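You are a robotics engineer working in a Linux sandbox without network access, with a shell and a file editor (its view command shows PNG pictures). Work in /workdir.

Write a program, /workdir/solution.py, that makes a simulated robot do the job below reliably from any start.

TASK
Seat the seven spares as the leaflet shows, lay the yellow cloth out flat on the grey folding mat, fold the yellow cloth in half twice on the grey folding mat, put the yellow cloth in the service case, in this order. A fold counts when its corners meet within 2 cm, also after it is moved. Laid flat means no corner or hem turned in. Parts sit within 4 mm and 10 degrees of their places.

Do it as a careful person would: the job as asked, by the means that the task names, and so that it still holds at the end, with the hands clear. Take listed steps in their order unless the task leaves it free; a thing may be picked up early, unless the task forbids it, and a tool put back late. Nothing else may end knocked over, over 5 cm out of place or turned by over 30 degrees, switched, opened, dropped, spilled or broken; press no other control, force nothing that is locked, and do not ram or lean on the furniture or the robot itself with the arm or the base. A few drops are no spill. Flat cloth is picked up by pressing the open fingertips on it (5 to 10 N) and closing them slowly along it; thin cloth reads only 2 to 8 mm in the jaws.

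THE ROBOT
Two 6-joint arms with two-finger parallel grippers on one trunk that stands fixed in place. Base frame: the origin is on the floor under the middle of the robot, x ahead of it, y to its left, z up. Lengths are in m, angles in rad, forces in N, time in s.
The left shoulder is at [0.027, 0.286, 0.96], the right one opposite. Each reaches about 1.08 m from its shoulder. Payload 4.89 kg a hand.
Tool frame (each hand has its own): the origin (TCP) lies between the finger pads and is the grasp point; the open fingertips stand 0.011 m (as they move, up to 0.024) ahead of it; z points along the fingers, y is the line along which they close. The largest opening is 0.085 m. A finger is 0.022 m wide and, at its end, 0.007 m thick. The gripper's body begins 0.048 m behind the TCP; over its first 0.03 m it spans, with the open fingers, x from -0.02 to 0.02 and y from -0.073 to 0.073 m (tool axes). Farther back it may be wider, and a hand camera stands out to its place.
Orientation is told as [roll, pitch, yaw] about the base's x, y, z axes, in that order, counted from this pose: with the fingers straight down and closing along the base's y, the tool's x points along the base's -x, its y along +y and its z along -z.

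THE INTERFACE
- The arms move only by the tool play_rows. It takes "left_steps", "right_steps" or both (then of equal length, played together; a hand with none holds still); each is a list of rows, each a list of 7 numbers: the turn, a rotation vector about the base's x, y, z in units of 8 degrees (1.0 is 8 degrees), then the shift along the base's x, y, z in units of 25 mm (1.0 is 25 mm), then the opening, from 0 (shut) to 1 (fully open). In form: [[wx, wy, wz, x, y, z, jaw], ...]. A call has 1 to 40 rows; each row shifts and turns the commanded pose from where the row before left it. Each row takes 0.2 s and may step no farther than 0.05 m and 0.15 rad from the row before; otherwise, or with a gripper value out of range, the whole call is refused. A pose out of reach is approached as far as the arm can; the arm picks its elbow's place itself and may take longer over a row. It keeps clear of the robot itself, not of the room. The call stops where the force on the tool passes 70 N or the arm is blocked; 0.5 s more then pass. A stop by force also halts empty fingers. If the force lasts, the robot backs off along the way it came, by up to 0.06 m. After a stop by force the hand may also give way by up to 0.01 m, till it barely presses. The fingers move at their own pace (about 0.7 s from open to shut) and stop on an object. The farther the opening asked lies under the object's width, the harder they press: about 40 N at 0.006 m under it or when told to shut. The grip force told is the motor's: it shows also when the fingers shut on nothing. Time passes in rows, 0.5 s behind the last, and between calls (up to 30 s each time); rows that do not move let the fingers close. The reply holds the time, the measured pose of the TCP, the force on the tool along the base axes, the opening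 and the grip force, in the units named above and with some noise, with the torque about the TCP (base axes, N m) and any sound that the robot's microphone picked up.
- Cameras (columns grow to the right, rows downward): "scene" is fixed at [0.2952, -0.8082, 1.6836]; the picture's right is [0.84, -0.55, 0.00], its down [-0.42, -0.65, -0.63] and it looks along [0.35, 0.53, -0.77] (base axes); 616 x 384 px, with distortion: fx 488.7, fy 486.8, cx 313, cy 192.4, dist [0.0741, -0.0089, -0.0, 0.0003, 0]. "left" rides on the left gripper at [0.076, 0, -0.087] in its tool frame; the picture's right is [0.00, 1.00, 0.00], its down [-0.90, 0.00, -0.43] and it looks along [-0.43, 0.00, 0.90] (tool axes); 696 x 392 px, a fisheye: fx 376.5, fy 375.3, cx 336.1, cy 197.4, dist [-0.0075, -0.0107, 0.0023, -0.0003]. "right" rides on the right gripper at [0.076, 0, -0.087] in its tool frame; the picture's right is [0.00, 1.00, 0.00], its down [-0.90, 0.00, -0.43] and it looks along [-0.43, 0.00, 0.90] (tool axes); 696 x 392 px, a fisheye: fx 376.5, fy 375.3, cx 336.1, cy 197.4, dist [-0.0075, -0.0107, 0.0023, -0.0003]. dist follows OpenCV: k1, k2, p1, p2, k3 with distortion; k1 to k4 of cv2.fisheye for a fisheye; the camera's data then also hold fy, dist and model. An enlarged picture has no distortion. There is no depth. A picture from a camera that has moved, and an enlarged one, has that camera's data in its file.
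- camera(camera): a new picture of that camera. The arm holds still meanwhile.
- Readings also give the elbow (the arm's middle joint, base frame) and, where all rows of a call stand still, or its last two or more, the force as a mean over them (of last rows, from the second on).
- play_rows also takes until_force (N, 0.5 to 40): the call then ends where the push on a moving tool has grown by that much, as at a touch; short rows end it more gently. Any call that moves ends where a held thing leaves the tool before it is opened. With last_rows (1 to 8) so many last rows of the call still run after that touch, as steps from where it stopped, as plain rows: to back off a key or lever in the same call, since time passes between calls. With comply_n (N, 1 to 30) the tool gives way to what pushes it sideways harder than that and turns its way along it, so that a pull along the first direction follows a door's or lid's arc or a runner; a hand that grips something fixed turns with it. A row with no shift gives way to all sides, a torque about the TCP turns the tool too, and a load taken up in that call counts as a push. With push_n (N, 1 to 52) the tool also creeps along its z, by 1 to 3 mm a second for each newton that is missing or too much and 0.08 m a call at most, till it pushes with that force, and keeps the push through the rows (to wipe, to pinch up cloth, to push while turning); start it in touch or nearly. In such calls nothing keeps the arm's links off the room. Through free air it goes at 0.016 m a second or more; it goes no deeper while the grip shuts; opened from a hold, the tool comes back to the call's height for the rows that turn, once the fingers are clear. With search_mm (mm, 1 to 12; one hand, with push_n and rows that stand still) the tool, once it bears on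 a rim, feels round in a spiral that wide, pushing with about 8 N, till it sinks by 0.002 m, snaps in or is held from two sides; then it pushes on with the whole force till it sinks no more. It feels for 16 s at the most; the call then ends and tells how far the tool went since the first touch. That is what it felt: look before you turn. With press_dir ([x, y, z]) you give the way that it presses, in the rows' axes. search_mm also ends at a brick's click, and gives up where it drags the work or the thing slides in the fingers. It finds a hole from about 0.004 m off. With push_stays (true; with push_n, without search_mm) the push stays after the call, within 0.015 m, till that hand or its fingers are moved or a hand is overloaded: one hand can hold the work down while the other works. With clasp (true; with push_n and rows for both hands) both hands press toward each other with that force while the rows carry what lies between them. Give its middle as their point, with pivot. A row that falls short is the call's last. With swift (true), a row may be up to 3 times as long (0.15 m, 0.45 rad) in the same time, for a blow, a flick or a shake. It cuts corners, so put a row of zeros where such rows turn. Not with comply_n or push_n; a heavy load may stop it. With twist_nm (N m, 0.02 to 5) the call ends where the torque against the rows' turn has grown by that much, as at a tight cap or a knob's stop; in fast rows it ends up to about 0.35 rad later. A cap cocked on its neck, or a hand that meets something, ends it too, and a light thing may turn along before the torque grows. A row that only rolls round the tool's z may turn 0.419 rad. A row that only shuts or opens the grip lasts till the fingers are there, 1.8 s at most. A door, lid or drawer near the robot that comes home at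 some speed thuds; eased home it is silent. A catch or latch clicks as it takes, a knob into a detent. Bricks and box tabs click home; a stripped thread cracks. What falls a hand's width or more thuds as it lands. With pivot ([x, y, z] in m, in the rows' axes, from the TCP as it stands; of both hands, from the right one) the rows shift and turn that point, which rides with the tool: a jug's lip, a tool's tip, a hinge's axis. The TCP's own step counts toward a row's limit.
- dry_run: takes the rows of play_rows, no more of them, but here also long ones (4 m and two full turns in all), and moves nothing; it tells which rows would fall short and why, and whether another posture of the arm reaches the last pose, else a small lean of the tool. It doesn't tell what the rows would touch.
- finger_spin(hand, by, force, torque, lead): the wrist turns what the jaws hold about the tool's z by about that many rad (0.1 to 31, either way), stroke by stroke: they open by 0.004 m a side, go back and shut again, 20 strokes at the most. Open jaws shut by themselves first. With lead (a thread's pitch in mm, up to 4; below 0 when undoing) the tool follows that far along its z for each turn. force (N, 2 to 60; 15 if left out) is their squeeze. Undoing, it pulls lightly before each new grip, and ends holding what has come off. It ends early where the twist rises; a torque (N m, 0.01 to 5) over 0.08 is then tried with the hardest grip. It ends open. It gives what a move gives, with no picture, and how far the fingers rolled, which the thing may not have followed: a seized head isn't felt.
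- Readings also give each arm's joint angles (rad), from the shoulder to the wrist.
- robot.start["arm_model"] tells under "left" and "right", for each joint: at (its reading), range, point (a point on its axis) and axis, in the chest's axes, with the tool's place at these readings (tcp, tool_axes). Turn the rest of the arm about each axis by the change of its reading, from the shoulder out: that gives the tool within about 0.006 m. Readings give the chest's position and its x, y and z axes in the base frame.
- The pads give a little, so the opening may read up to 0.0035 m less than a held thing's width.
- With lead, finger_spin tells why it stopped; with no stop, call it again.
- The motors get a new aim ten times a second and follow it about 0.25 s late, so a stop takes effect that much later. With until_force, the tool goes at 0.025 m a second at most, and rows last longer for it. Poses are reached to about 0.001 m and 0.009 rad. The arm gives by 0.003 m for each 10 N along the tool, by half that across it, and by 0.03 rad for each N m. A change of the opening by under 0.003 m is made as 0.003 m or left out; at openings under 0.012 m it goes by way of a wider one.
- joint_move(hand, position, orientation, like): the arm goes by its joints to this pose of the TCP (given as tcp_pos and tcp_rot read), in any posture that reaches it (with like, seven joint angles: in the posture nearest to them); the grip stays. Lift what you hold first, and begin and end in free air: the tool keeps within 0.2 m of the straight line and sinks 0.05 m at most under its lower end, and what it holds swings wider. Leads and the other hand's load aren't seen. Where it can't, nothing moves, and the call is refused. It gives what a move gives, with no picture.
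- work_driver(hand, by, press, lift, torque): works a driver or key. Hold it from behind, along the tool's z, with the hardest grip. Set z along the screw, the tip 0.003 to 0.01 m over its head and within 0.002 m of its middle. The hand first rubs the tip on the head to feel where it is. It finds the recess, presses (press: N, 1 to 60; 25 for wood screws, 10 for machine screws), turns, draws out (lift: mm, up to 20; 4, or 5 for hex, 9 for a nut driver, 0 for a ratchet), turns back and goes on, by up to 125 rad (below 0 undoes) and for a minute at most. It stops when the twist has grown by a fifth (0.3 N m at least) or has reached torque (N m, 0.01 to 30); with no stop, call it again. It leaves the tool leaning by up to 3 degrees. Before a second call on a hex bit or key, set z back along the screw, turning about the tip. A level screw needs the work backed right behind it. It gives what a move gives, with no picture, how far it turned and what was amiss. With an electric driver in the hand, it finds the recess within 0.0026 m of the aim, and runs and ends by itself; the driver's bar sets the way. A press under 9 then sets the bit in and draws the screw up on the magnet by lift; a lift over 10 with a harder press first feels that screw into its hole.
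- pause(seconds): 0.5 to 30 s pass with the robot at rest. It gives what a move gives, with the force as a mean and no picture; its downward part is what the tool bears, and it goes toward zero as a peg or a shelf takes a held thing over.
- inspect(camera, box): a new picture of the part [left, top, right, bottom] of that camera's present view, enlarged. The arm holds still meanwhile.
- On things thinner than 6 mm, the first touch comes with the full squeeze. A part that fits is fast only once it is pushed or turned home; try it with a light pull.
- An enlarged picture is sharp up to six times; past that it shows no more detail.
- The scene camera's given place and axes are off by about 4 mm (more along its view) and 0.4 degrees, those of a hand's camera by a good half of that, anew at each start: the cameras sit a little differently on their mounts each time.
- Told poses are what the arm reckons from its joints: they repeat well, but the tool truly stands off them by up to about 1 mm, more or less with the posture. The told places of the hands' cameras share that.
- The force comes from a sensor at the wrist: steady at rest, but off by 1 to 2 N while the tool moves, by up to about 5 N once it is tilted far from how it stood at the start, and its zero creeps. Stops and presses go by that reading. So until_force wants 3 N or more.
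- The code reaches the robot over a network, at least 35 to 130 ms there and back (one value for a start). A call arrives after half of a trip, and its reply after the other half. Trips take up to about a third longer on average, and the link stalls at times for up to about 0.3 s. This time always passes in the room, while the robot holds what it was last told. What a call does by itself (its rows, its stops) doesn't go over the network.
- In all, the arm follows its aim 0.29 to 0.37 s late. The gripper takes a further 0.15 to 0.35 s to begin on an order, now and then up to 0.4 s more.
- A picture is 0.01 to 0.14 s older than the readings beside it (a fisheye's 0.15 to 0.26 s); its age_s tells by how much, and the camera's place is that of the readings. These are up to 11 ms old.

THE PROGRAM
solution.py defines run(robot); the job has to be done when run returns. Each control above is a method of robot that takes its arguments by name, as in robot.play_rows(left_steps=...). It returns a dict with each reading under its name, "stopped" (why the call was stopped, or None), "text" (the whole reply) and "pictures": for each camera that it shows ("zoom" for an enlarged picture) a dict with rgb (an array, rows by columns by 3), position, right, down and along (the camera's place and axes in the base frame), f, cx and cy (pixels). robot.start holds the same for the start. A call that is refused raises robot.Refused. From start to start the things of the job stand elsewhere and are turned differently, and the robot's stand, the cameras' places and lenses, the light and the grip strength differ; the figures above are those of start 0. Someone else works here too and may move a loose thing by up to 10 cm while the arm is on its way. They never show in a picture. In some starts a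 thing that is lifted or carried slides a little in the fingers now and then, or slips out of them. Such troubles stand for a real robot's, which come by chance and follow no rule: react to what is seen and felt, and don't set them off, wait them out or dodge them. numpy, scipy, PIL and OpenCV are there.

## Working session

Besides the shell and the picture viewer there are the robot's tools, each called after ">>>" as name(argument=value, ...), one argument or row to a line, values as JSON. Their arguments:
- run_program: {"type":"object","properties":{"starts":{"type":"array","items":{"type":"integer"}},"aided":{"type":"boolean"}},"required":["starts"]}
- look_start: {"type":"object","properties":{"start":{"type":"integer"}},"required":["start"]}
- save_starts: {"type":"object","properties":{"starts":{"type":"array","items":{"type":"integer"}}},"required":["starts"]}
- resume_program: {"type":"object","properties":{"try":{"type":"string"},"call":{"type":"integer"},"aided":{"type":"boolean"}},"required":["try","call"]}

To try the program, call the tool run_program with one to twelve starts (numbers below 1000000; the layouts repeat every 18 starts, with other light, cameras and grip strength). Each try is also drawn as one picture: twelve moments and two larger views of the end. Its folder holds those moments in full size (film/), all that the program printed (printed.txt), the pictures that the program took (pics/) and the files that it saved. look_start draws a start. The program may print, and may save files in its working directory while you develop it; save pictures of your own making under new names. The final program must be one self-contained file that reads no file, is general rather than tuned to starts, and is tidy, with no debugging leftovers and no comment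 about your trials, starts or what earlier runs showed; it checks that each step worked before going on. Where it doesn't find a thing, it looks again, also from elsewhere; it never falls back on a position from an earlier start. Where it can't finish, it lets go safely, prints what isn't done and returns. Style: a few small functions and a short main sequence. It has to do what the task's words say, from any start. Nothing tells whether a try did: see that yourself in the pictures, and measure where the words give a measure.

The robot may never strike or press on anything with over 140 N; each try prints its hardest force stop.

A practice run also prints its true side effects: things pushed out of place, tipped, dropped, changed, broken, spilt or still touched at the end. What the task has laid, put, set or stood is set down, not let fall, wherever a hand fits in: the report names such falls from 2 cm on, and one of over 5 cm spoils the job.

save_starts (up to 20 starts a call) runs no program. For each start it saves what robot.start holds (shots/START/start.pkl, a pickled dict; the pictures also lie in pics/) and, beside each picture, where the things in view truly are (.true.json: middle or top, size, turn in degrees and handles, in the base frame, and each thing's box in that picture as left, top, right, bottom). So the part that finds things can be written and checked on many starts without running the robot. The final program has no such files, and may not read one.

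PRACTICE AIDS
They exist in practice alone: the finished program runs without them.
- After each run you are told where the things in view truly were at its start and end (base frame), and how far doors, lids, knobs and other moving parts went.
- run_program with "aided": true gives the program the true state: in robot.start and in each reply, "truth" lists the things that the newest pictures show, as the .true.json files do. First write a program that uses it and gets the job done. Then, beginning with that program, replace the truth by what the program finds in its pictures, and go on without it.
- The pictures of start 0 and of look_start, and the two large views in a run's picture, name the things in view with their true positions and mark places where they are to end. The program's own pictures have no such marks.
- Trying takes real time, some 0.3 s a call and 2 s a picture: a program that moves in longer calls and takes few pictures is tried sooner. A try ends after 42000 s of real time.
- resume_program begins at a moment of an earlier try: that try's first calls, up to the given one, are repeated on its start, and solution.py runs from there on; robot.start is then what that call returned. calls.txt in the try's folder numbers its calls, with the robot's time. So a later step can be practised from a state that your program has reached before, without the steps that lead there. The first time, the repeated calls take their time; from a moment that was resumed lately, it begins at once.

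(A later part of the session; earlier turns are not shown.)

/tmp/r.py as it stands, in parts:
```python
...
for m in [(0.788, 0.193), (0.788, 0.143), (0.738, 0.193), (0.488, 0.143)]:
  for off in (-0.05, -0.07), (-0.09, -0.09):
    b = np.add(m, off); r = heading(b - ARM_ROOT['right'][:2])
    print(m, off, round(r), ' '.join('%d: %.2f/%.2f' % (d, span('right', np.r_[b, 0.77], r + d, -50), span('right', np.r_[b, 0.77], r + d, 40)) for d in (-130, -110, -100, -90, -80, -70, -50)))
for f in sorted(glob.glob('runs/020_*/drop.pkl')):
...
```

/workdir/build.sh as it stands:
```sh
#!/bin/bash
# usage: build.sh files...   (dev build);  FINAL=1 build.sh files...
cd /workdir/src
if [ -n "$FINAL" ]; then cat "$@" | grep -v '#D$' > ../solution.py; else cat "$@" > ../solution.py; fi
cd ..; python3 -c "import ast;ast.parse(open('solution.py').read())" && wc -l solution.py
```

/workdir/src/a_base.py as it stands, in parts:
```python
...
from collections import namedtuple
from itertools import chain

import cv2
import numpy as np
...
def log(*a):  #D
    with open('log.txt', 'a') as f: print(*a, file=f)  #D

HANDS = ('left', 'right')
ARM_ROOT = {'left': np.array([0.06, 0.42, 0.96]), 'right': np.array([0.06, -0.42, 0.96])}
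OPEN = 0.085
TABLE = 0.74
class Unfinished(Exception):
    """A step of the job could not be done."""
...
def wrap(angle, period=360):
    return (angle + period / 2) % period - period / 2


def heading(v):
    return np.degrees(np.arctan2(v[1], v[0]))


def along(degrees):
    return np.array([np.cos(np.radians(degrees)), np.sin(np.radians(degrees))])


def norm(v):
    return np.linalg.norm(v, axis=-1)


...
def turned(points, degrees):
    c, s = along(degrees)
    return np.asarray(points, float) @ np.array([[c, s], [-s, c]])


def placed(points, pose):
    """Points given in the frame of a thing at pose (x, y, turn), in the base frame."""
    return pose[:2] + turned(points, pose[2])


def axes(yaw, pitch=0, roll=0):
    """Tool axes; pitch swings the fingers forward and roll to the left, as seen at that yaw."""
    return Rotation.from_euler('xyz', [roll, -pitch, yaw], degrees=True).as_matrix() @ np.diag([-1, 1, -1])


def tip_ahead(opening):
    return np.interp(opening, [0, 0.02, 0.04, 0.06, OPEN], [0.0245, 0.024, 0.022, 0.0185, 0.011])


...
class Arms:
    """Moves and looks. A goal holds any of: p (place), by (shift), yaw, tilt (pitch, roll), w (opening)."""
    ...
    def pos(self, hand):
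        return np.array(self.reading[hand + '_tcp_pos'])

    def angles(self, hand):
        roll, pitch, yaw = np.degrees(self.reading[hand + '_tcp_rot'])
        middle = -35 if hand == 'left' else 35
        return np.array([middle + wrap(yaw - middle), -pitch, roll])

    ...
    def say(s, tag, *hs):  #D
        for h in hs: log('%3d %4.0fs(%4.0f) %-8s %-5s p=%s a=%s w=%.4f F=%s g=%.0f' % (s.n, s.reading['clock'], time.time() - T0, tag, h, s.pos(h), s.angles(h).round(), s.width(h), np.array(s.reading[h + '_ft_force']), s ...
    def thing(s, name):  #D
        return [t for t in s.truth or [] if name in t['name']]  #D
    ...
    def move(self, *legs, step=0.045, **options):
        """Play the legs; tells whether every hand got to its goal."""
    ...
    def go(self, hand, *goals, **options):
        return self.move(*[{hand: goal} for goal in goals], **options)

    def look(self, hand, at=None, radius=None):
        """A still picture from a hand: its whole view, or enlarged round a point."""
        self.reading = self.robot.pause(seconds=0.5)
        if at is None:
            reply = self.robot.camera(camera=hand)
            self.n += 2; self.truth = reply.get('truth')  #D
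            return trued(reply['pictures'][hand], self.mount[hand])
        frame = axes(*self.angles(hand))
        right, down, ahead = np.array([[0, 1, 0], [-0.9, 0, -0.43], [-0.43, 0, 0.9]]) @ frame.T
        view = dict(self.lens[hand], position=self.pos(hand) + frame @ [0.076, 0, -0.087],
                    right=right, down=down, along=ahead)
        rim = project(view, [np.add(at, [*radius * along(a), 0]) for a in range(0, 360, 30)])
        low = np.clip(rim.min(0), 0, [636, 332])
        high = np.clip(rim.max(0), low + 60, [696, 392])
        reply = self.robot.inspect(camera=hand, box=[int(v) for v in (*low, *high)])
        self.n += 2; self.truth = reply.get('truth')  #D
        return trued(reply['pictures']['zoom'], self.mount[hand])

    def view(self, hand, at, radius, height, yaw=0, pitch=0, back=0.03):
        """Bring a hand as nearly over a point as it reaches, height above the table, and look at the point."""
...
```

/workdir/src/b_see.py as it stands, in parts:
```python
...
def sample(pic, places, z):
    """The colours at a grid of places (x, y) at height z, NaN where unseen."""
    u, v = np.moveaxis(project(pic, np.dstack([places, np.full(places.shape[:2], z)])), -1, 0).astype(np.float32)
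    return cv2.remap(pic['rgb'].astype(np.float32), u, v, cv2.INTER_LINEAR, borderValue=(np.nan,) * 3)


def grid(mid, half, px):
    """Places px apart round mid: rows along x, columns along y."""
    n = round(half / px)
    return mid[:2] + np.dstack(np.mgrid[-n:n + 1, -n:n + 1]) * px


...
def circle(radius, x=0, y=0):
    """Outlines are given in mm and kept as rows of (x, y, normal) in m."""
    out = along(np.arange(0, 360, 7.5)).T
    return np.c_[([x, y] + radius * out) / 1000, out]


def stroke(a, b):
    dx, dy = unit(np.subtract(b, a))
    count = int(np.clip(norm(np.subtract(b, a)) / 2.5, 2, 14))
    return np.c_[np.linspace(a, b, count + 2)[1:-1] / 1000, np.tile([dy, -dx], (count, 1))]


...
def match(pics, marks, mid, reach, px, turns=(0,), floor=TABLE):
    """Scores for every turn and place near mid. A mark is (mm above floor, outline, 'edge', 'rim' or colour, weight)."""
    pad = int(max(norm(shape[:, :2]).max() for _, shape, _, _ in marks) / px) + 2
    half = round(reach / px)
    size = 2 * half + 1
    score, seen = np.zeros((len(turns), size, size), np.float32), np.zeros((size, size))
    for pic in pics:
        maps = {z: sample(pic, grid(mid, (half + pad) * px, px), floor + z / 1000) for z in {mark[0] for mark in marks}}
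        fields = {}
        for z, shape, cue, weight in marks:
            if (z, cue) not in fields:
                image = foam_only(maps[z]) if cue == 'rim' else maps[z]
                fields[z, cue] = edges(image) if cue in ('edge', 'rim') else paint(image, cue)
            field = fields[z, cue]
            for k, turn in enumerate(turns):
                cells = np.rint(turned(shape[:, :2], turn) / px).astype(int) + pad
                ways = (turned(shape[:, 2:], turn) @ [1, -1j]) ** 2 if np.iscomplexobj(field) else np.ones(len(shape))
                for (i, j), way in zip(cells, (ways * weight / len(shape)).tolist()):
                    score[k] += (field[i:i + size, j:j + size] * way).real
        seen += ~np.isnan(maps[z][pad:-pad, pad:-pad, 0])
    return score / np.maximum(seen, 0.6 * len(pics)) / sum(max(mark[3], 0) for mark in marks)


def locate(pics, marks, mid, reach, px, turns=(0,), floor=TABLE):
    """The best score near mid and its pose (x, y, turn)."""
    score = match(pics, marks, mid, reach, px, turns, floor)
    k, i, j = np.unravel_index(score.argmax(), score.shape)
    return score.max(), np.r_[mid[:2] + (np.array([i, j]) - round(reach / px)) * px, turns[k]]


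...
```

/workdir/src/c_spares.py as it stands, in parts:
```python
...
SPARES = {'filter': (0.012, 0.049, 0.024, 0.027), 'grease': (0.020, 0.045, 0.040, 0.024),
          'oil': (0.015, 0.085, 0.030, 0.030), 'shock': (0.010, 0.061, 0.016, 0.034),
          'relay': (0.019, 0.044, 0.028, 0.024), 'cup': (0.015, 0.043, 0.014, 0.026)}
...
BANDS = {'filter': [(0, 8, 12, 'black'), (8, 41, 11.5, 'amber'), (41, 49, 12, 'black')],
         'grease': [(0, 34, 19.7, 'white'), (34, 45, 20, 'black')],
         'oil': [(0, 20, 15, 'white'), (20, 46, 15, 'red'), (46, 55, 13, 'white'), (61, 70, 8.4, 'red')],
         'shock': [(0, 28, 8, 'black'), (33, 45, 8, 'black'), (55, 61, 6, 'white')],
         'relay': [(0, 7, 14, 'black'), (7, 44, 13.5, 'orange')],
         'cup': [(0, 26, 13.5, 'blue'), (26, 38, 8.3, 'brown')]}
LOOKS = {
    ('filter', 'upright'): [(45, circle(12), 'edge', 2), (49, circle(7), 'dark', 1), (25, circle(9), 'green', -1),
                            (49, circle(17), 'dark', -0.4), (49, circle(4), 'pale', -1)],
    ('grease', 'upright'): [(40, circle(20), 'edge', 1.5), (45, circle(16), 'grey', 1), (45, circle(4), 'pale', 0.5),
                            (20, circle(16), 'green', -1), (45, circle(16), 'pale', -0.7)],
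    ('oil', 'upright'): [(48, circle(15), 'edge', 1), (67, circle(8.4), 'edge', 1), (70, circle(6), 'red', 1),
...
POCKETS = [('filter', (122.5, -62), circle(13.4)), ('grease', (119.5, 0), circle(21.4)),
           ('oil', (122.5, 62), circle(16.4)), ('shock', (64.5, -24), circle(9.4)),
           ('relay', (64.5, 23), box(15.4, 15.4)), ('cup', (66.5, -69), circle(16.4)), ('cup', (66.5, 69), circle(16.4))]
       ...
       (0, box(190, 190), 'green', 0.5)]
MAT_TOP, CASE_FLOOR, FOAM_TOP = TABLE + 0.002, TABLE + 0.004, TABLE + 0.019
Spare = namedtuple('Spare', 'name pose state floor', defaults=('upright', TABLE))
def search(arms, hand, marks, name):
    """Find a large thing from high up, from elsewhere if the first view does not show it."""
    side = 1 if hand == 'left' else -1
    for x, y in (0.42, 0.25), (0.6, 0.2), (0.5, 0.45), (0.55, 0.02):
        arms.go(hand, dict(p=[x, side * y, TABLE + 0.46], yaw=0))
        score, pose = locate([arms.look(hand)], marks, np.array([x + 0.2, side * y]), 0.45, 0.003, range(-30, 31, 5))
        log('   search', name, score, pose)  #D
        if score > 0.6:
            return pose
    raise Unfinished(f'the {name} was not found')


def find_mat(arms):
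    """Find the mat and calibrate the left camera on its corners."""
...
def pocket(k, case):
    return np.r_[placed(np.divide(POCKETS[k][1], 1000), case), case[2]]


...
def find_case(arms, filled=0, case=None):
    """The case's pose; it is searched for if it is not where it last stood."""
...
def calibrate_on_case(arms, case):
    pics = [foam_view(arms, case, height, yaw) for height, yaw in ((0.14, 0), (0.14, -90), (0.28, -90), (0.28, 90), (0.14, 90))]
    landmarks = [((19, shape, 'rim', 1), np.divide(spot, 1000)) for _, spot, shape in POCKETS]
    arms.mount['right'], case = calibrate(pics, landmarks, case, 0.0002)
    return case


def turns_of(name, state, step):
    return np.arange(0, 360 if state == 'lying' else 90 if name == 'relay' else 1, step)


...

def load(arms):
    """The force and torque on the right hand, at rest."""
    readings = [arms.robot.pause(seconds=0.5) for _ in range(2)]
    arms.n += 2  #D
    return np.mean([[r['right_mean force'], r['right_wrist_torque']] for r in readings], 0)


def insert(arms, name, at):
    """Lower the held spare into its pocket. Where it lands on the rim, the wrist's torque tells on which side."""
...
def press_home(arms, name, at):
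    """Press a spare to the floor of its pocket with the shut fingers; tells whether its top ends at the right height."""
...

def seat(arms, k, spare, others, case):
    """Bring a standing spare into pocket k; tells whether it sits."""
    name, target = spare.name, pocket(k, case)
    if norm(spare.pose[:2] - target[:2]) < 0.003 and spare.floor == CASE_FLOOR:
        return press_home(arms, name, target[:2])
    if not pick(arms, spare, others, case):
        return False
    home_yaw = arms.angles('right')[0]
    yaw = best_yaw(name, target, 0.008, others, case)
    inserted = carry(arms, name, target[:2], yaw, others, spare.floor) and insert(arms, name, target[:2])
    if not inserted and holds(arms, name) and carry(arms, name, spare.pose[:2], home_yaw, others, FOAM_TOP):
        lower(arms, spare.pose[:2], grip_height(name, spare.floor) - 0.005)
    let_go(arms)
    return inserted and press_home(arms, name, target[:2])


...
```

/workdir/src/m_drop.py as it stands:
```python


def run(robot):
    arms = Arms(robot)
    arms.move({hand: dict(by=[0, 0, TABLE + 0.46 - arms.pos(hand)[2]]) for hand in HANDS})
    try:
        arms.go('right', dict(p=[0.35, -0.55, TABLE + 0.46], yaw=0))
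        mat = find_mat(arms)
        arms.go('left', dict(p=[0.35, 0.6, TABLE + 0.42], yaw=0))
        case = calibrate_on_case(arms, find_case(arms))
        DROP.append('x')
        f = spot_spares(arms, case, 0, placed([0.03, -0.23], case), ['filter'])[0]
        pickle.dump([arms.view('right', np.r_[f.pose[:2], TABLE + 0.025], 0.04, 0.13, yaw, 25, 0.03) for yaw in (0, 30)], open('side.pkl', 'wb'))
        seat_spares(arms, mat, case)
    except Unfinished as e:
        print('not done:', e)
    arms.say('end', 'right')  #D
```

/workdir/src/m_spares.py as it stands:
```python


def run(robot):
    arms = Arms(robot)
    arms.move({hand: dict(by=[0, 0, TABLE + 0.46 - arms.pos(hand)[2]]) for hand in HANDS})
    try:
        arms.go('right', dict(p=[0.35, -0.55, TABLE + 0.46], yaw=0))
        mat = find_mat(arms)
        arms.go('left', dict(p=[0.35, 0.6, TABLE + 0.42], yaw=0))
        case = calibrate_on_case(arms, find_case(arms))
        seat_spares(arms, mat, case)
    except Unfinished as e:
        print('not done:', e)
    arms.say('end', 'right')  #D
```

```bash
cd /workdir; python3 - <<'E'
t = open('src/a_base.py').read()
t = t.replace("from itertools import chain\n", "from itertools import chain\nfrom types import SimpleNamespace\n")
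t = t.replace('''def axes(yaw''', '''def local(points, pose):
    """The reverse of placed."""
    return turned(np.asarray(points)[..., :2] - pose[:2], -pose[2])


def axes(yaw''')
open('src/a_base.py', 'w').write(t)
t = open('src/b_see.py').read()
t = t.replace("np.maximum(seen, 0.6 * len(pics))", "np.maximum(seen, min(2, len(pics)))")
open('src/b_see.py', 'w').write(t)
t = open('src/c_spares.py').read()
t = t.replace("MAT_TOP, CASE_FLOOR, FOAM_TOP =", """LEAFLET = [(0, stroke((0, -210), (0, 210)), 'edge', 1), (10, stroke((4, -205), (4, 205)), 'pale', 1),
           (0, stroke((-12, -200), (-12, 200)), 'pale', -0.7), (0, stroke((-12, -200), (-12, 200)), 'green', 0.5),
           *[(10, stroke((4, y - 8), (4, y + 8)), 'pale', 0.2 if abs(y) < 210 else -0.3) for y in (-220, -200, 200, 220)]]
MAT_TOP, CASE_FLOOR, FOAM_TOP =""")
t = t.replace("range(-30, 31, 5))", "range(-30, 31, 3))")
a = t.index('def turns_of(')
t = t[:a] + '''def floor_at(places, scene):
    """The height of what a spare would lie on."""
    x, y = np.moveaxis(local(places, scene.case), -1, 0)
    in_case, on_mat = (abs(x) < 0.152) & (abs(y) < 0.096), abs(local(places, scene.mat)).max(-1) < 0.178
    return np.select([in_case & (x > 0.035), in_case, on_mat], [FOAM_TOP, CASE_FLOOR, MAT_TOP], TABLE)


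def off_limits(places, scene):
    """Where no loose spare can be: the leaflet, which has pictures of them, and the pockets already filled."""
    x, y = np.moveaxis(local(places, scene.leaflet), -1, 0)
    filled = [norm(places - pocket(k, scene.case)[:2]) < 0.012 for k in range(scene.filled)]
    return np.any([(x > -0.008) & (abs(y) < 0.228), *filled], 0)


def turns_of(name, state, step):
    return np.arange(0, 360 if state == 'lying' else 90 if name == 'relay' else 1, step)


def spot_spares(arms, scene, mid, names, fallen=False):
    """Likely places of the named spares, best first, from three views round mid; fallen also seeks toppled ones."""
    pics = [arms.view('right', np.r_[mid + [dx, dy], TABLE], 0.27, 0.38, yaw, 5)
            for dx, dy, yaw in ((0.04, 0.05, 55), (-0.04, 0, 0), (0.04, -0.02, -55))]
    pickle.dump((pics, mid, scene, names, arms.truth), open('fs_%03d.pkl' % arms.n, 'wb'))  #D
    half, px = (0.27, 0.0015) if fallen else (0.36, 0.0012)
    places = grid(mid, half, px)
    floors = floor_at(places, scene)
    on_table = match(pics, [(0, circle(30), 'green', 1)], mid, half, px)[0] > 0.3
    free = (on_table | fallen & (floors > TABLE)) & ~off_limits(places, scene)
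    scores = {name: np.max([match(pics, marks, mid, half, px, turns_of(*kind, 15), floor).max(0) * (abs(floors - floor) < 0.01)
                            for kind, marks in LOOKS.items() if kind[0] == name and (fallen or kind[1] == 'upright')
                            for floor in (TABLE, FOAM_TOP)[:1 + fallen]], 0) for name in set(names)}
    found, names = [], list(names)
    while names:
        name = max(names, key=lambda name: (scores[name] * free).max())
        best = np.unravel_index((scores[name] * free).argmax(), free.shape)
        log('   spare', name, scores[name][best].round(2), places[best])  #D
        if (scores[name] * free)[best] > (0.3 if fallen else 0.4):
            found.append(Spare(name, np.r_[places[best], 0]))
            free &= norm(places - places[best]) > 0.025
        names.remove(name)
    return found


def filter_heading(pics, pose, floor):
    """Where a lying filter's top points: only at its foot a groove dims the end of the yellow paper."""
    strip = placed(np.dstack(np.meshgrid(np.arange(-0.021, 0.021, 0.0001), np.linspace(-0.003, 0.003, 20))), pose)
    vote = 0
    for pic in pics:
        yellow = np.nan_to_num(sample(pic, strip, floor + 0.0235).mean(0) @ [1, 0, -1])
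        paper = yellow[yellow >= 0.3 * np.median(yellow)]
        vote += paper[-10:-2].mean() / paper[-30:-15].mean() - paper[2:10].mean() / paper[15:30].mean()
    log('   filter vote', vote)  #D
    return pose[2] + 180 * (vote < 0)


def examine(arms, scene, name, at):
    """The named spare near a point, exactly, from two close views; None if it is not there."""
    for _ in range(2):
        pics = [arms.view('right', np.r_[at[:2], TABLE + 0.03], 0.075, 0.17, yaw, back=0) for yaw in (-50, 50)]
        under = float(floor_at(at[:2], scene))
        fits = [(*locate(pics, marks, at, 0.03, 0.001, turns_of(*kind, 10), floor), kind, floor) for kind, marks in LOOKS.items()
                for floor in {under, min(under, CASE_FLOOR) if kind[1] == 'upright' else under}]
        score, pose, kind, floor = max(fits, key=lambda fit: fit[0] + 0.12 * (fit[2][0] == name))
        log('   examine', arms.n, name, pose, floor, ['%s %s %.2f' % (*f[2], f[0]) for f in sorted(fits, key=lambda f: -f[0])[:3]], [((t['centre'][:2] - pose[:2]) * 1000, t['tilt']) for t in arms.thing(name) if norm(t['centre'][:2] - pose[:2]) < 0.04])  #D
        if kind[0] != name or score < (0.42 if kind[1] == 'upright' else 0.5) or off_limits(pose[:2], scene):
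            return None
        if norm(pose[:2] - at[:2]) < 0.015 and floor_at(pose[:2], scene) == under:
            break
        at = pose
    turns = pose[2] + np.arange(-7.5, 7.6, 1.5) if len(turns_of(*kind, 10)) > 1 else (0,)
    _, pose = locate(pics, LOOKS[kind], pose, 0.002, 0.00025, turns, floor)
    if kind[1] != 'upright': pickle.dump((pics, name, kind, pose, floor, arms.truth), open('ex_%03d.pkl' % arms.n, 'wb'))  #D
    if kind == ('filter', 'lying'):
        pose[2] = filter_heading(pics, pose, floor)
    return Spare(name, pose, kind[1], floor)


def tries_at(at, failures):
    return sum(norm(at[:2] - failure[:2]) < 0.008 for failure in failures)


def find_spare(arms, scene, name, guesses, failures):
    """A spare at a guessed place or wherever it has got to, but not where three attempts have failed."""
    areas = [guess[:2] for guess in guesses[:1]]
    areas += list(placed([[0.03, -0.23], [0.03, 0.1], [0.03, -0.5], [0.28, -0.3], [0.03, 0.4]], scene.case))
    wider = (spare.pose for mid in areas for spare in spot_spares(arms, scene, mid, [name] * 4, fallen=True))
    for at in chain(guesses, wider):
        spare = tries_at(at, failures) < 3 and examine(arms, scene, name, at)
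        if spare and tries_at(spare.pose, failures) < 3:
            return spare
    raise Unfinished(f'the {name} was not found')


# ---------------------------------------------------------------- seating the spares

DROP = []  #D
def grip_height(name, floor):
    return floor + SPARES[name][3] + tip_ahead(SPARES[name][2])


def obstacles(scene):
    """Points (x, y, z) along the tops of the case's walls and round the other spares."""
    walls = [np.linspace((x, -0.094), (x, 0.094), 40) for x in (-0.15, 0.035, 0.15)]
    walls += [np.linspace((-0.15, y), (0.15, y), 60) for y in (-0.094, 0.094)]
    points = [(*at, TABLE + 0.024) for at in placed(np.vstack(walls), scene.case)]
    seated = [Spare(POCKETS[k][0], pocket(k, scene.case), floor=CASE_FLOOR) for k in range(scene.filled)]
    for name, pose, _, floor in scene.loose + seated:
        radius, height = SPARES[name][:2]
        for r, z in (radius, min(height, 0.024 if name == 'cup' else 0.058)), (0.008, height):
            points += [(*pose[:2] + r * along(a), floor + z) for a in range(0, 360, 20)]
    return np.array(points)


def clearance(at, yaw, opening, tips, scene):
    """The least room round the open hand with its fingertips at height tips, up to 2 cm."""
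    points = obstacles(scene)
    points = points[points[:, 2] > tips]
    x, y = abs(local(points, np.r_[at[:2], yaw])).T
    up = points[:, 2] - tips
    out = np.minimum(0.073, opening / 2 + np.interp(up, [0, 0.02, 0.04, 0.06], [0.008, 0.011, 0.026, 0.05]))
    return np.maximum(x - np.interp(up, [0.025, 0.04], [0.012, 0.02]), y - out).min(initial=0.02)


def best_yaw(spare, gap, scene):
    """The hand's yaw with the most room; near the leaflet the hand keeps its narrow side to it."""
    _, _, width, tips = SPARES[spare.name]
    yaws = wrap(spare.pose[2], 90) + np.array([-90, 0, 90]) if spare.name == 'relay' else np.arange(-90, 91, 10)
    bias = 0.0002 if local(spare.pose, scene.leaflet)[0] > -0.07 else 0.00002
    return max(yaws[abs(yaws) < 105],
               key=lambda yaw: clearance(spare.pose, yaw, width + gap, spare.floor + tips - 0.003, scene) - bias * abs(yaw))


def holds(arms, name):
    return abs(arms.width('right') - SPARES[name][2]) < 0.0045


def let_go(arms, gap=0.01):
    arms.go('right', dict(w=min(OPEN, arms.width('right') + gap)))
    arms.go('right', dict(by=[0, 0, 0.09]), step=0.02)


def lower(arms, at, z, **goal):
    """Lower the right hand until it feels something; gives how far over z that is."""
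    arms.go('right', dict(p=[*at, z - 0.011], **goal), step=0.002, until_force=4)
    return arms.pos('right')[2] - z


def pick(arms, spare, scene):
    """Grip a standing spare, checking on the way down that it is still there; tells whether it is in the hand."""
    name, pose, _, floor = spare
    _, height, width, _ = SPARES[name]
    arms.go('right', dict(p=[*pose[:2], TABLE + 0.15], yaw=best_yaw(spare, 0.018, scene), w=width + 0.018),
            dict(p=[*pose[:2], floor + min(height, 0.055) + 0.03]), step=0.03)
    pic = arms.look('right', np.r_[pose[:2], floor + 0.04], 0.04)
    still_there, _ = locate([pic], LOOKS[name, 'upright'], pose, 0.004, 0.0004, (pose[2],), floor)
    log('   still %.2f' % still_there)  #D
    if still_there > 0.15 and arms.go('right', dict(p=[*pose[:2], grip_height(name, floor)]), step=0.005, until_force=5):
        arms.go('right', dict(w=width - 0.012))
        arms.say('grip', 'right')  #D
        if holds(arms, name):
            return True
    let_go(arms)
    return False


def carry(arms, name, to, yaw, scene):
    """Carry the held spare over a point, as low as the obstacles allow; tells whether it is still held."""
    start, points = arms.pos('right')[:2], obstacles(scene)
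    radius, _, width, tips = SPARES[name]

    def needed(via):
        path = np.vstack([np.linspace(start, via, 40), np.linspace(via, to, 40)])
        gap = norm(points[:, None, :2] - path).min(1)
        return max([TABLE + 0.024, *points[gap < radius + 0.006, 2], *points[gap < width / 2 + 0.03, 2] - tips]) + 0.012

    via = min([(start + to) / 2 + r * along(a) for r in (0, 0.04, 0.08) for a in range(90, 271, 45)], key=needed)
    z = grip_height(name, needed(via))
    log('   carry foot %.3f' % (needed(via) - TABLE), via - (start + to) / 2)  #D
    for goal in dict(p=[*start, z]), dict(p=[*via, z], yaw=yaw), dict(p=[*to, z]):
        arms.go('right', goal, step=0.022)
        if DROP and name not in DROP and np.random.default_rng(arms.n + int(start[0] * 1e5)).random() < (0.3 if goal['p'][0] == start[0] else 1):  #D
            DROP.append(name); arms.go('right', dict(by=[*(to - via) * 0.6 * (arms.n % 3 > 0) * ('yaw' in goal), 0.005], tilt=(25, 10))); arms.go('right', dict(w=0.07)); arms.go('right', dict(by=[0, 0, 0.03], tilt=(0, 0)))  #D
        if not holds(arms, name):
            arms.say('LOST', 'right')  #D
            return False
    return True


''' + t[t.index('def load('):t.index('def seat(')] + '''def seat(arms, spare, scene):
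    """Bring a standing spare into the next pocket; tells whether it sits. If it will not go in, it is put back."""
    name, target = spare.name, pocket(scene.filled, scene.case)
    if norm(spare.pose[:2] - target[:2]) < 0.003 and spare.floor == CASE_FLOOR:
        return press_home(arms, name, target[:2])
    if not pick(arms, spare, scene):
        return False
    home_yaw, yaw = arms.angles('right')[0], best_yaw(Spare(name, target, floor=CASE_FLOOR), 0.01, scene)
    inserted = carry(arms, name, target[:2], yaw, scene) and insert(arms, name, target[:2])
    if not inserted and holds(arms, name) and carry(arms, name, spare.pose[:2], home_yaw, scene):
        lower(arms, spare.pose[:2], grip_height(name, spare.floor))
    let_go(arms)
    return inserted and press_home(arms, name, target[:2])


def fetch(arms, spare, scene, bench, tries):
    """Lay a fallen spare along the bench, a free spot of the mat; tells whether the grip found it."""
    name, pose, state, floor = spare
    height, across = SPARES[name][1], max(band[2] for band in BANDS[name]) / 500
    tips = floor + (0.003 if state == 'lying' else height - 0.018)
    grips = [(placed([x * height, 0], pose), 0, across + 0.014) for x in (0, -0.2, 0.2, -0.45, 0.45)]
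    if height < 0.07:
        length = height if state == 'lying' else across
        grips[3:3] = [(placed([0, y], pose), 90, length + 0.014) for y in (0, -0.008, 0.008)]
    grips.sort(key=lambda grip: -min(0.002, clearance(grip[0], pose[2] + grip[1], grip[2], tips + 0.003, scene)))
    at, turn, opening = grips[2 * tries]
    arms.go('right', dict(p=[*at, TABLE + 0.15], yaw=wrap(pose[2] + turn + 25, 180) - 25, w=opening), dict(p=[*at, tips + 0.06]))
    arms.go('right', dict(p=[*at, tips + tip_ahead(opening - 0.02)]), step=0.004, until_force=5)
    z = arms.pos('right')[2] - floor
    arms.go('right', dict(w=0))
    arms.say('fetch', 'right')  #D
    gripped = arms.width('right') > 0.006
    if gripped:
        top = TABLE + z + (0.1 if norm(at - bench[:2]) > 0.1 else 0.03)
        arms.go('right', dict(p=[*at, top]), dict(p=[*bench[:2], top], yaw=bench[2] + turn),
                dict(p=[*bench[:2], MAT_TOP + z + 0.02]), step=0.025)
        if arms.width('right') > 0.006:
            lower(arms, bench[:2], MAT_TOP + z)
    let_go(arms, 0.016)
    return gripped


def roll_over(arms, spare, yaw):
    """Turn a spare on the bench by a quarter turn: an inverted one onto its side, a lying one onto its foot."""
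    name, pose, state, _ = spare
    radius, height, _, _ = SPARES[name]
    if state == 'lying':
        yaw, ahead, before, after = 35 + wrap(pose[2] - 35), 0.034 - height / 2, max(0.026, radius + 0.008), 0.034
    else:
        ahead, before, after = 0.012, 0.036, radius + 0.012
    at = placed([ahead, 0], np.r_[pose[:2], yaw])
    arms.go('right', dict(p=[*at, TABLE + 0.12], yaw=yaw, w=2 * radius + 0.02), dict(tilt=(-50, 0)),
            dict(p=[*at, MAT_TOP + before + 0.04], tilt=(-50, 0)))
    arms.go('right', dict(p=[*at, MAT_TOP + before], tilt=(-50, 0)), step=0.004, until_force=5)
    arms.go('right', dict(w=0))
    arms.say('roll', 'right')  #D
    arms.go('right', dict(by=[0, 0, 0.025]), dict(p=[*at, MAT_TOP + after + 0.018], tilt=(40, 0)), step=0.015)
    lower(arms, at, MAT_TOP + after, tilt=(40, 0))
    arms.say('rolled', 'right')  #D
    let_go(arms, 0.03)
    arms.go('right', dict(p=[*at, TABLE + 0.15]))


def seat_next(arms, scene):
    """Seat the leaflet's next spare; if it has fallen over, it is first stood up on the mat."""
    names = [name for name, _, _ in POCKETS[scene.filled:]]
    bench = placed([-0.07, -0.055], scene.mat)
    bench = np.r_[bench, heading(bench - ARM_ROOT['right'][:2]) - 95]
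    guesses, failures, stale = [], [], all(other.name != names[0] for other in scene.loose)
    for attempt in range(18):
        if stale:
            scene.loose, stale = spot_spares(arms, scene, placed([0.03, -0.23], scene.case), names), False
        spare = find_spare(arms, scene, names[0], guesses + [other.pose for other in scene.loose if other.name == names[0]], failures)
        scene.loose = [other for other in scene.loose if norm(other.pose[:2] - spare.pose[:2]) > 0.02]
        period = 180 if spare.state == 'lying' else 90 if spare.name == 'relay' else 1
        if spare.state == 'upright':
            sits = seat(arms, spare, scene)
            log('SEAT', scene.filled, spare.name, attempt, sits)  #D
            guesses, stale, scene.filled = [arms.pos('right')], True, scene.filled + sits
            scene.case = find_case(arms, scene.filled, scene.case)
            if sits:
                return
            failures.append(spare.pose)
            continue
        if norm(spare.pose[:2] - bench[:2]) < 0.04 and abs(wrap(spare.pose[2] - bench[2], period)) < 15:
            roll_over(arms, spare, bench[2])
        elif not fetch(arms, spare, scene, bench, tries_at(spare.pose, failures)):
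            failures.append(spare.pose)
        guesses = [arms.pos('right')]
    raise Unfinished(f'the {names[0]} could not be seated')


def survey(arms):
    """Find the mat, the leaflet and the case, and calibrate both hand cameras on them."""
    arms.move({hand: dict(by=[0, 0, TABLE + 0.46 - arms.pos(hand)[2]]) for hand in HANDS})
    arms.park('right')
    mat = find_mat(arms)
    arms.park('left')
    leaflet = search(arms, 'right', LEAFLET, 'leaflet')
    case = calibrate_on_case(arms, find_case(arms))
    return SimpleNamespace(mat=mat, leaflet=leaflet, case=case, loose=[], filled=0)
'''
open('src/c_spares.py', 'w').write(t)
t = open('src/a_base.py').read()
t = t.replace('''    def look(self, hand, at=None''', '''    def park(self, hand):
        """Lift a hand and draw it back to its own side."""
        here = self.pos(hand)
        self.go(hand, dict(p=[*here[:2], max(here[2], TABLE + 0.2)]),
                dict(p=[0.38, 0.58 if hand == 'left' else -0.58, TABLE + 0.42], yaw=0))

    def look(self, hand, at=None''')
open('src/a_base.py', 'w').write(t)
m = '''

def run(robot):
    arms = Arms(robot)
    try:
        scene = survey(arms)
        %s
        while scene.filled < len(POCKETS):
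            seat_next(arms, scene)
    except Unfinished as e:
        print('not done:', e)
    arms.say('end', 'right')  #D
'''
open('src/m_spares.py', 'w').write(m % '')
open('src/m_drop.py', 'w').write(m % "DROP.append('x')")
E
./build.sh a_base.py b_see.py c_spares.py m_drop.py; sed -i 's/for d in (-130, -110, -100, -90, -80, -70, -50)/for d in (-110, -95, -80, 70, 85, 100)/; s/for off in (-0.05, -0.07), (-0.09, -0.09)/for off in (-0.07, -0.055),/; /^for f in sorted(glob.glob(.runs.020/,$d' /tmp/r.py; python3 /tmp/r.py
```

```text
805 solution.py
[(0.488, 0.143), (0.638, 0.143), (0.688, -0.007), (0.688, 0.043), (0.688, 0.093), (0.688, 0.193), (0.738, -0.007), (0.738, 0.043), (0.738, 0.193), (0.788, -0.007), (0.788, 0.093), (0.788, 0.143)]
(0.788, 0.193) (-0.07, -0.055) 40 -110: 0.71/0.82 -95: 0.76/0.78 -80: 0.82/0.74 70: 0.84/0.71 85: 0.79/0.75 100: 0.74/0.80
(0.788, 0.143) (-0.07, -0.055) 38 -110: 0.68/0.79 -95: 0.73/0.75 -80: 0.79/0.71 70: 0.81/0.68 85: 0.76/0.72 100: 0.71/0.77
(0.738, 0.193) (-0.07, -0.055) 43 -110: 0.67/0.78 -95: 0.72/0.74 -80: 0.78/0.70 70: 0.80/0.67 85: 0.75/0.72 100: 0.71/0.76
(0.488, 0.143) (-0.07, -0.055) 55 -110: 0.47/0.58 -95: 0.53/0.54 -80: 0.58/0.50 70: 0.60/0.47 85: 0.55/0.52 100: 0.50/0.56
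```

```bash
cd /workdir; sed -i 's/period)) < 15:/period)) < 11:/' src/c_spares.py; ./build.sh a_base.py b_see.py c_spares.py m_drop.py
```

```text
805 solution.py
```

>>> run_program(
  starts=[1,13,17,25,26],
  aided=true,
)

```text
start 1: the program crashed; ended at 124 s after 86 calls; force stops 0; side effects: none; picture: runs/023_start1/film.png
truly, at the start (base frame, m): oil bottle middle [0.94, -0.318, 0.782], turned -106.0 degrees; grease pot middle [0.653, -0.298, 0.762], turned 153.0 degrees; filter cartridge middle [0.619, -0.382, 0.764], turned -80.0 degrees; spare relay middle [0.674, -0.489, 0.762], turned -115.0 degrees; shock absorber middle [0.721, -0.434, 0.77], turned 25.0 degrees; suction cup middle [0.855, -0.425, 0.761], turned -136.0 degrees; suction cup middle [0.769, -0.311, 0.761], turned -42.0 degrees; yellow cloth middle [0.759, 0.424, 0.756], its own corners [[0.757, 0.506, 0.741], [0.727, 0.438, 0.742], [0.779, 0.29, 0.743], [0.815, 0.422, 0.741]], 22% lying open; grey folding mat top [0.788, 0.143, 0.742], turned -90.0 degrees; case top [0.711, -0.15, 0.744], turned -90.0 degrees; service case middle [0.77, -0.15, 0.752], turned -90.0 degrees
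truly, at the end (base frame, m): oil bottle middle [0.94, -0.318, 0.782], turned -106.0 degrees; grease pot middle [0.653, -0.298, 0.762], turned 153.0 degrees; filter cartridge middle [0.831, -0.27, 0.752], turned 50.0 degrees; spare relay middle [0.674, -0.489, 0.762], turned -115.0 degrees; shock absorber middle [0.721, -0.434, 0.77], turned 25.0 degrees; suction cup middle [0.855, -0.425, 0.761], turned -136.0 degrees; suction cup middle [0.768, -0.312, 0.761], turned -43.0 degrees; yellow cloth middle [0.759, 0.424, 0.756], its own corners [[0.757, 0.506, 0.741], [0.727, 0.438, 0.742], [0.779, 0.29, 0.743], [0.815, 0.422, 0.741]], 22% lying open; grey folding mat top [0.788, 0.143, 0.742], turned -90.0 degrees; case top [0.711, -0.15, 0.744], turned -90.0 degrees; service case middle [0.77, -0.15, 0.752], turned -90.0 degrees; leaflet middle [1.109, -0.19, 0.873], turned -98.0 degrees
Traceback (most recent call last):
  File "solution.py", line 802, in run
    seat_next(arms, scene)
    ~~~~~~~~~^^^^^^^^^^^^^
  File "solution.py", line 764, in seat_next
    scene.loose, stale = spot_spares(arms, scene, placed([0.03, -0.23], scene.case), names), False
                         ~~~~~~~~~~~^^^^^^^^^^^^^^^^^^^^^^^^^^^^^^^^^^^^^^^^^^^^^^^^^^^^^^^
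  File "solution.py", line 479, in spot_spares
    pickle.dump((pics, mid, scene, names, arms.truth), open('fs_%03d.pkl' % arms.n, 'wb'))  #D
    ~~~~~~~~~~~^^^^^^^^^^^^^^^^^^^^^^^^^^^^^^^^^^^^^^^^^^^^^^^^^^^^^^^^^^^^^^^^^^^^^^^^^^^
_pickle.PicklingError: Can't pickle <class '<run_path>.Spare'>: import of module '<run_path>' failed

start 13: the program crashed; ended at 115 s after 86 calls; force stops 0; side effects: none; picture: runs/023_start13/film.png
truly, at the start (base frame, m): oil bottle middle [0.629, -0.302, 0.782], turned 110.0 degrees; grease pot middle [0.757, -0.445, 0.762], turned -88.0 degrees; filter cartridge middle [0.938, -0.156, 0.764], turned -130.0 degrees; spare relay middle [0.847, -0.306, 0.762], turned -53.0 degrees; shock absorber middle [0.693, -0.402, 0.77], turned -120.0 degrees; suction cup middle [0.921, -0.241, 0.761], turned -131.0 degrees; suction cup middle [0.77, -0.298, 0.761], turned 11.0 degrees; yellow cloth middle [0.667, 0.476, 0.757], its own corners [[0.698, 0.539, 0.741], [0.663, 0.471, 0.741], [0.618, 0.352, 0.748], [0.591, 0.523, 0.741]], 27% lying open; grey folding mat top [0.738, 0.193, 0.742], turned -90.0 degrees; case top [0.661, -0.1, 0.744], turned -90.0 degrees; service case middle [0.72, -0.1, 0.752], turned -90.0 degrees
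truly, at the end (base frame, m): oil bottle middle [0.629, -0.302, 0.782], turned 110.0 degrees; grease pot middle [0.757, -0.445, 0.762], turned -88.0 degrees; filter cartridge middle [0.928, -0.119, 0.752], turned -39.0 degrees; spare relay middle [0.847, -0.306, 0.762], turned -53.0 degrees; shock absorber middle [0.693, -0.402, 0.77], turned -120.0 degrees; suction cup middle [0.921, -0.241, 0.761], turned -131.0 degrees; suction cup middle [0.77, -0.298, 0.761], turned 11.0 degrees; yellow cloth middle [0.667, 0.476, 0.757], its own corners [[0.698, 0.539, 0.741], [0.663, 0.471, 0.741], [0.618, 0.352, 0.748], [0.591, 0.523, 0.741]], 27% lying open; grey folding mat top [0.738, 0.193, 0.742], turned -90.0 degrees; case top [0.661, -0.1, 0.744], turned -90.0 degrees; service case middle [0.72, -0.1, 0.752], turned -90.0 degrees
Traceback (most recent call last):
  File "solution.py", line 802, in run
    seat_next(arms, scene)
    ~~~~~~~~~^^^^^^^^^^^^^
  File "solution.py", line 764, in seat_next
    scene.loose, stale = spot_spares(arms, scene, placed([0.03, -0.23], scene.case), names), False
                         ~~~~~~~~~~~^^^^^^^^^^^^^^^^^^^^^^^^^^^^^^^^^^^^^^^^^^^^^^^^^^^^^^^
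  File "solution.py", line 479, in spot_spares
    pickle.dump((pics, mid, scene, names, arms.truth), open('fs_%03d.pkl' % arms.n, 'wb'))  #D
    ~~~~~~~~~~~^^^^^^^^^^^^^^^^^^^^^^^^^^^^^^^^^^^^^^^^^^^^^^^^^^^^^^^^^^^^^^^^^^^^^^^^^^^
_pickle.PicklingError: Can't pickle <class '<run_path>.Spare'>: import of module '<run_path>' failed

start 17: the program crashed; ended at 120 s after 86 calls; force stops 0; side effects: none; picture: runs/023_start17/film.png
truly, at the start (base frame, m): oil bottle middle [0.477, -0.294, 0.782], turned -4.0 degrees; grease pot middle [0.381, -0.353, 0.762], turned -58.0 degrees; filter cartridge middle [0.485, -0.496, 0.764], turned 82.0 degrees; spare relay middle [0.562, -0.474, 0.762], turned 3.0 degrees; shock absorber middle [0.65, -0.379, 0.77], turned -166.0 degrees; suction cup middle [0.568, -0.39, 0.761], turned 111.0 degrees; suction cup middle [0.623, -0.282, 0.761], turned -71.0 degrees; yellow cloth middle [0.442, 0.478, 0.756], its own corners [[0.406, 0.552, 0.741], [0.406, 0.464, 0.743], [0.455, 0.348, 0.741], [0.505, 0.466, 0.747]], 23% lying open; grey folding mat top [0.488, 0.143, 0.742], turned -90.0 degrees; case top [0.411, -0.15, 0.744], turned -90.0 degrees; service case middle [0.47, -0.15, 0.752], turned -90.0 degrees; leaflet middle [0.81, -0.159, 0.873], turned -91.0 degrees
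truly, at the end (base frame, m): oil bottle middle [0.477, -0.294, 0.782], turned -4.0 degrees; grease pot middle [0.381, -0.353, 0.762], turned -58.0 degrees; filter cartridge middle [0.535, -0.28, 0.752], turned 72.0 degrees; spare relay middle [0.562, -0.474, 0.762], turned 3.0 degrees; shock absorber middle [0.65, -0.379, 0.77], turned -166.0 degrees; suction cup middle [0.568, -0.39, 0.761], turned 111.0 degrees; suction cup middle [0.623, -0.282, 0.761], turned -71.0 degrees; yellow cloth middle [0.442, 0.478, 0.756], its own corners [[0.406, 0.552, 0.741], [0.406, 0.464, 0.743], [0.455, 0.348, 0.741], [0.505, 0.466, 0.747]], 23% lying open; grey folding mat top [0.488, 0.143, 0.742], turned -90.0 degrees; case top [0.411, -0.15, 0.744], turned -90.0 degrees; service case middle [0.47, -0.15, 0.752], turned -90.0 degrees
Traceback (most recent call last):
  File "solution.py", line 802, in run
    seat_next(arms, scene)
    ~~~~~~~~~^^^^^^^^^^^^^
  File "solution.py", line 764, in seat_next
    scene.loose, stale = spot_spares(arms, scene, placed([0.03, -0.23], scene.case), names), False
                         ~~~~~~~~~~~^^^^^^^^^^^^^^^^^^^^^^^^^^^^^^^^^^^^^^^^^^^^^^^^^^^^^^^
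  File "solution.py", line 479, in spot_spares
    pickle.dump((pics, mid, scene, names, arms.truth), open('fs_%03d.pkl' % arms.n, 'wb'))  #D
    ~~~~~~~~~~~^^^^^^^^^^^^^^^^^^^^^^^^^^^^^^^^^^^^^^^^^^^^^^^^^^^^^^^^^^^^^^^^^^^^^^^^^^^
_pickle.PicklingError: Can't pickle <class '<run_path>.Spare'>: import of module '<run_path>' failed

start 25: the program crashed; ended at 116 s after 86 calls; force stops 0; side effects: none; picture: runs/023_start25/film.png
truly, at the start (base frame, m): oil bottle middle [0.706, -0.586, 0.782], turned 12.0 degrees; grease pot middle [0.834, -0.428, 0.762], turned 146.0 degrees; filter cartridge middle [0.678, -0.408, 0.764], turned -180.0 degrees; spare relay middle [0.714, -0.457, 0.762], turned 127.0 degrees; shock absorber middle [0.579, -0.393, 0.77], turned -14.0 degrees; suction cup middle [0.63, -0.455, 0.761], turned 70.0 degrees; suction cup middle [0.784, -0.562, 0.761], turned -161.0 degrees; yellow cloth middle [0.682, 0.306, 0.756], its own corners [[0.669, 0.399, 0.741], [0.664, 0.311, 0.741], [0.666, 0.165, 0.743], [0.779, 0.339, 0.741]], 31% lying open; grey folding mat top [0.738, 0.043, 0.742], turned -90.0 degrees; case top [0.661, -0.25, 0.744], turned -90.0 degrees; service case middle [0.72, -0.25, 0.752], turned -90.0 degrees
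truly, at the end (base frame, m): oil bottle middle [0.706, -0.586, 0.782], turned 12.0 degrees; grease pot middle [0.834, -0.428, 0.762], turned 146.0 degrees; filter cartridge middle [0.736, -0.363, 0.752], turned -88.0 degrees; spare relay middle [0.714, -0.457, 0.762], turned 127.0 degrees; shock absorber middle [0.579, -0.393, 0.77], turned -14.0 degrees; suction cup middle [0.63, -0.455, 0.761], turned 70.0 degrees; suction cup middle [0.784, -0.562, 0.761], turned -161.0 degrees; yellow cloth middle [0.682, 0.306, 0.756], its own corners [[0.669, 0.399, 0.741], [0.664, 0.311, 0.741], [0.666, 0.165, 0.743], [0.779, 0.339, 0.741]], 31% lying open; grey folding mat top [0.738, 0.043, 0.742], turned -90.0 degrees; case top [0.661, -0.25, 0.744], turned -90.0 degrees; service case middle [0.72, -0.25, 0.752], turned -90.0 degrees
Traceback (most recent call last):
  File "solution.py", line 802, in run
    seat_next(arms, scene)
    ~~~~~~~~~^^^^^^^^^^^^^
  File "solution.py", line 764, in seat_next
    scene.loose, stale = spot_spares(arms, scene, placed([0.03, -0.23], scene.case), names), False
                         ~~~~~~~~~~~^^^^^^^^^^^^^^^^^^^^^^^^^^^^^^^^^^^^^^^^^^^^^^^^^^^^^^^
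  File "solution.py", line 479, in spot_spares
    pickle.dump((pics, mid, scene, names, arms.truth), open('fs_%03d.pkl' % arms.n, 'wb'))  #D
    ~~~~~~~~~~~^^^^^^^^^^^^^^^^^^^^^^^^^^^^^^^^^^^^^^^^^^^^^^^^^^^^^^^^^^^^^^^^^^^^^^^^^^^
_pickle.PicklingError: Can't pickle <class '<run_path>.Spare'>: import of module '<run_path>' failed

start 26: the program crashed; ended at 120 s after 86 calls; force stops 0; side effects: none; picture: runs/023_start26/film.png
truly, at the start (base frame, m): oil bottle middle [0.915, -0.437, 0.782], turned -35.0 degrees; grease pot middle [0.866, -0.615, 0.762], turned 156.0 degrees; filter cartridge middle [0.664, -0.47, 0.764], turned -76.0 degrees; spare relay middle [0.787, -0.508, 0.762], turned 1.0 degrees; shock absorber middle [0.716, -0.5, 0.77], turned 161.0 degrees; suction cup middle [0.672, -0.546, 0.761], turned 86.0 degrees; suction cup middle [0.764, -0.58, 0.761], turned 141.0 degrees; yellow cloth middle [0.816, 0.244, 0.756], its own corners [[0.833, 0.31, 0.741], [0.793, 0.242, 0.742], [0.776, 0.12, 0.749], [0.844, 0.247, 0.774]], 20% lying open; grey folding mat top [0.788, -0.007, 0.742], turned -90.0 degrees; case top [0.711, -0.3, 0.744], turned -90.0 degrees; service case middle [0.77, -0.3, 0.752], turned -90.0 degrees
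truly, at the end (base frame, m): oil bottle middle [0.915, -0.437, 0.782], turned -35.0 degrees; grease pot middle [0.866, -0.615, 0.762], turned 156.0 degrees; filter cartridge middle [0.738, -0.236, 0.756], turned -87.0 degrees; spare relay middle [0.787, -0.508, 0.762], turned 1.0 degrees; shock absorber middle [0.716, -0.5, 0.77], turned 161.0 degrees; suction cup middle [0.672, -0.546, 0.761], turned 86.0 degrees; suction cup middle [0.764, -0.58, 0.761], turned 141.0 degrees; yellow cloth middle [0.816, 0.244, 0.756], its own corners [[0.833, 0.31, 0.741], [0.793, 0.242, 0.742], [0.776, 0.12, 0.749], [0.844, 0.247, 0.774]], 20% lying open; grey folding mat top [0.788, -0.007, 0.742], turned -90.0 degrees; case top [0.711, -0.3, 0.744], turned -90.0 degrees; service case middle [0.77, -0.3, 0.752], turned -90.0 degrees
Traceback (most recent call last):
  File "solution.py", line 802, in run
    seat_next(arms, scene)
    ~~~~~~~~~^^^^^^^^^^^^^
  File "solution.py", line 764, in seat_next
    scene.loose, stale = spot_spares(arms, scene, placed([0.03, -0.23], scene.case), names), False
                         ~~~~~~~~~~~^^^^^^^^^^^^^^^^^^^^^^^^^^^^^^^^^^^^^^^^^^^^^^^^^^^^^^^
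  File "solution.py", line 479, in spot_spares
    pickle.dump((pics, mid, scene, names, arms.truth), open('fs_%03d.pkl' % arms.n, 'wb'))  #D
    ~~~~~~~~~~~^^^^^^^^^^^^^^^^^^^^^^^^^^^^^^^^^^^^^^^^^^^^^^^^^^^^^^^^^^^^^^^^^^^^^^^^^^^
_pickle.PicklingError: Can't pickle <class '<run_path>.Spare'>: import of module '<run_path>' failed
```

```bash
cd /workdir; sed -i 's/pickle.dump((pics, mid, scene, names/pickle.dump((pics, mid, scene.case, names/' src/c_spares.py; python3 - <<'E'
for f in 'src/m_spares.py', 'src/m_drop.py':
    t = open(f).read()
    t = t.replace("        print('not done:', e)\n", "        print('not done:', e)\n    except Exception:  #D\n        import traceback; log(traceback.format_exc()); print('BUG')  #D\n")
    open(f, 'w').write(t)
E
./build.sh a_base.py b_see.py c_spares.py m_drop.py; python3 -m pyflakes solution.py 2>&1 | head
```

```text
807 solution.py
python3.13: No module named pyflakes
```

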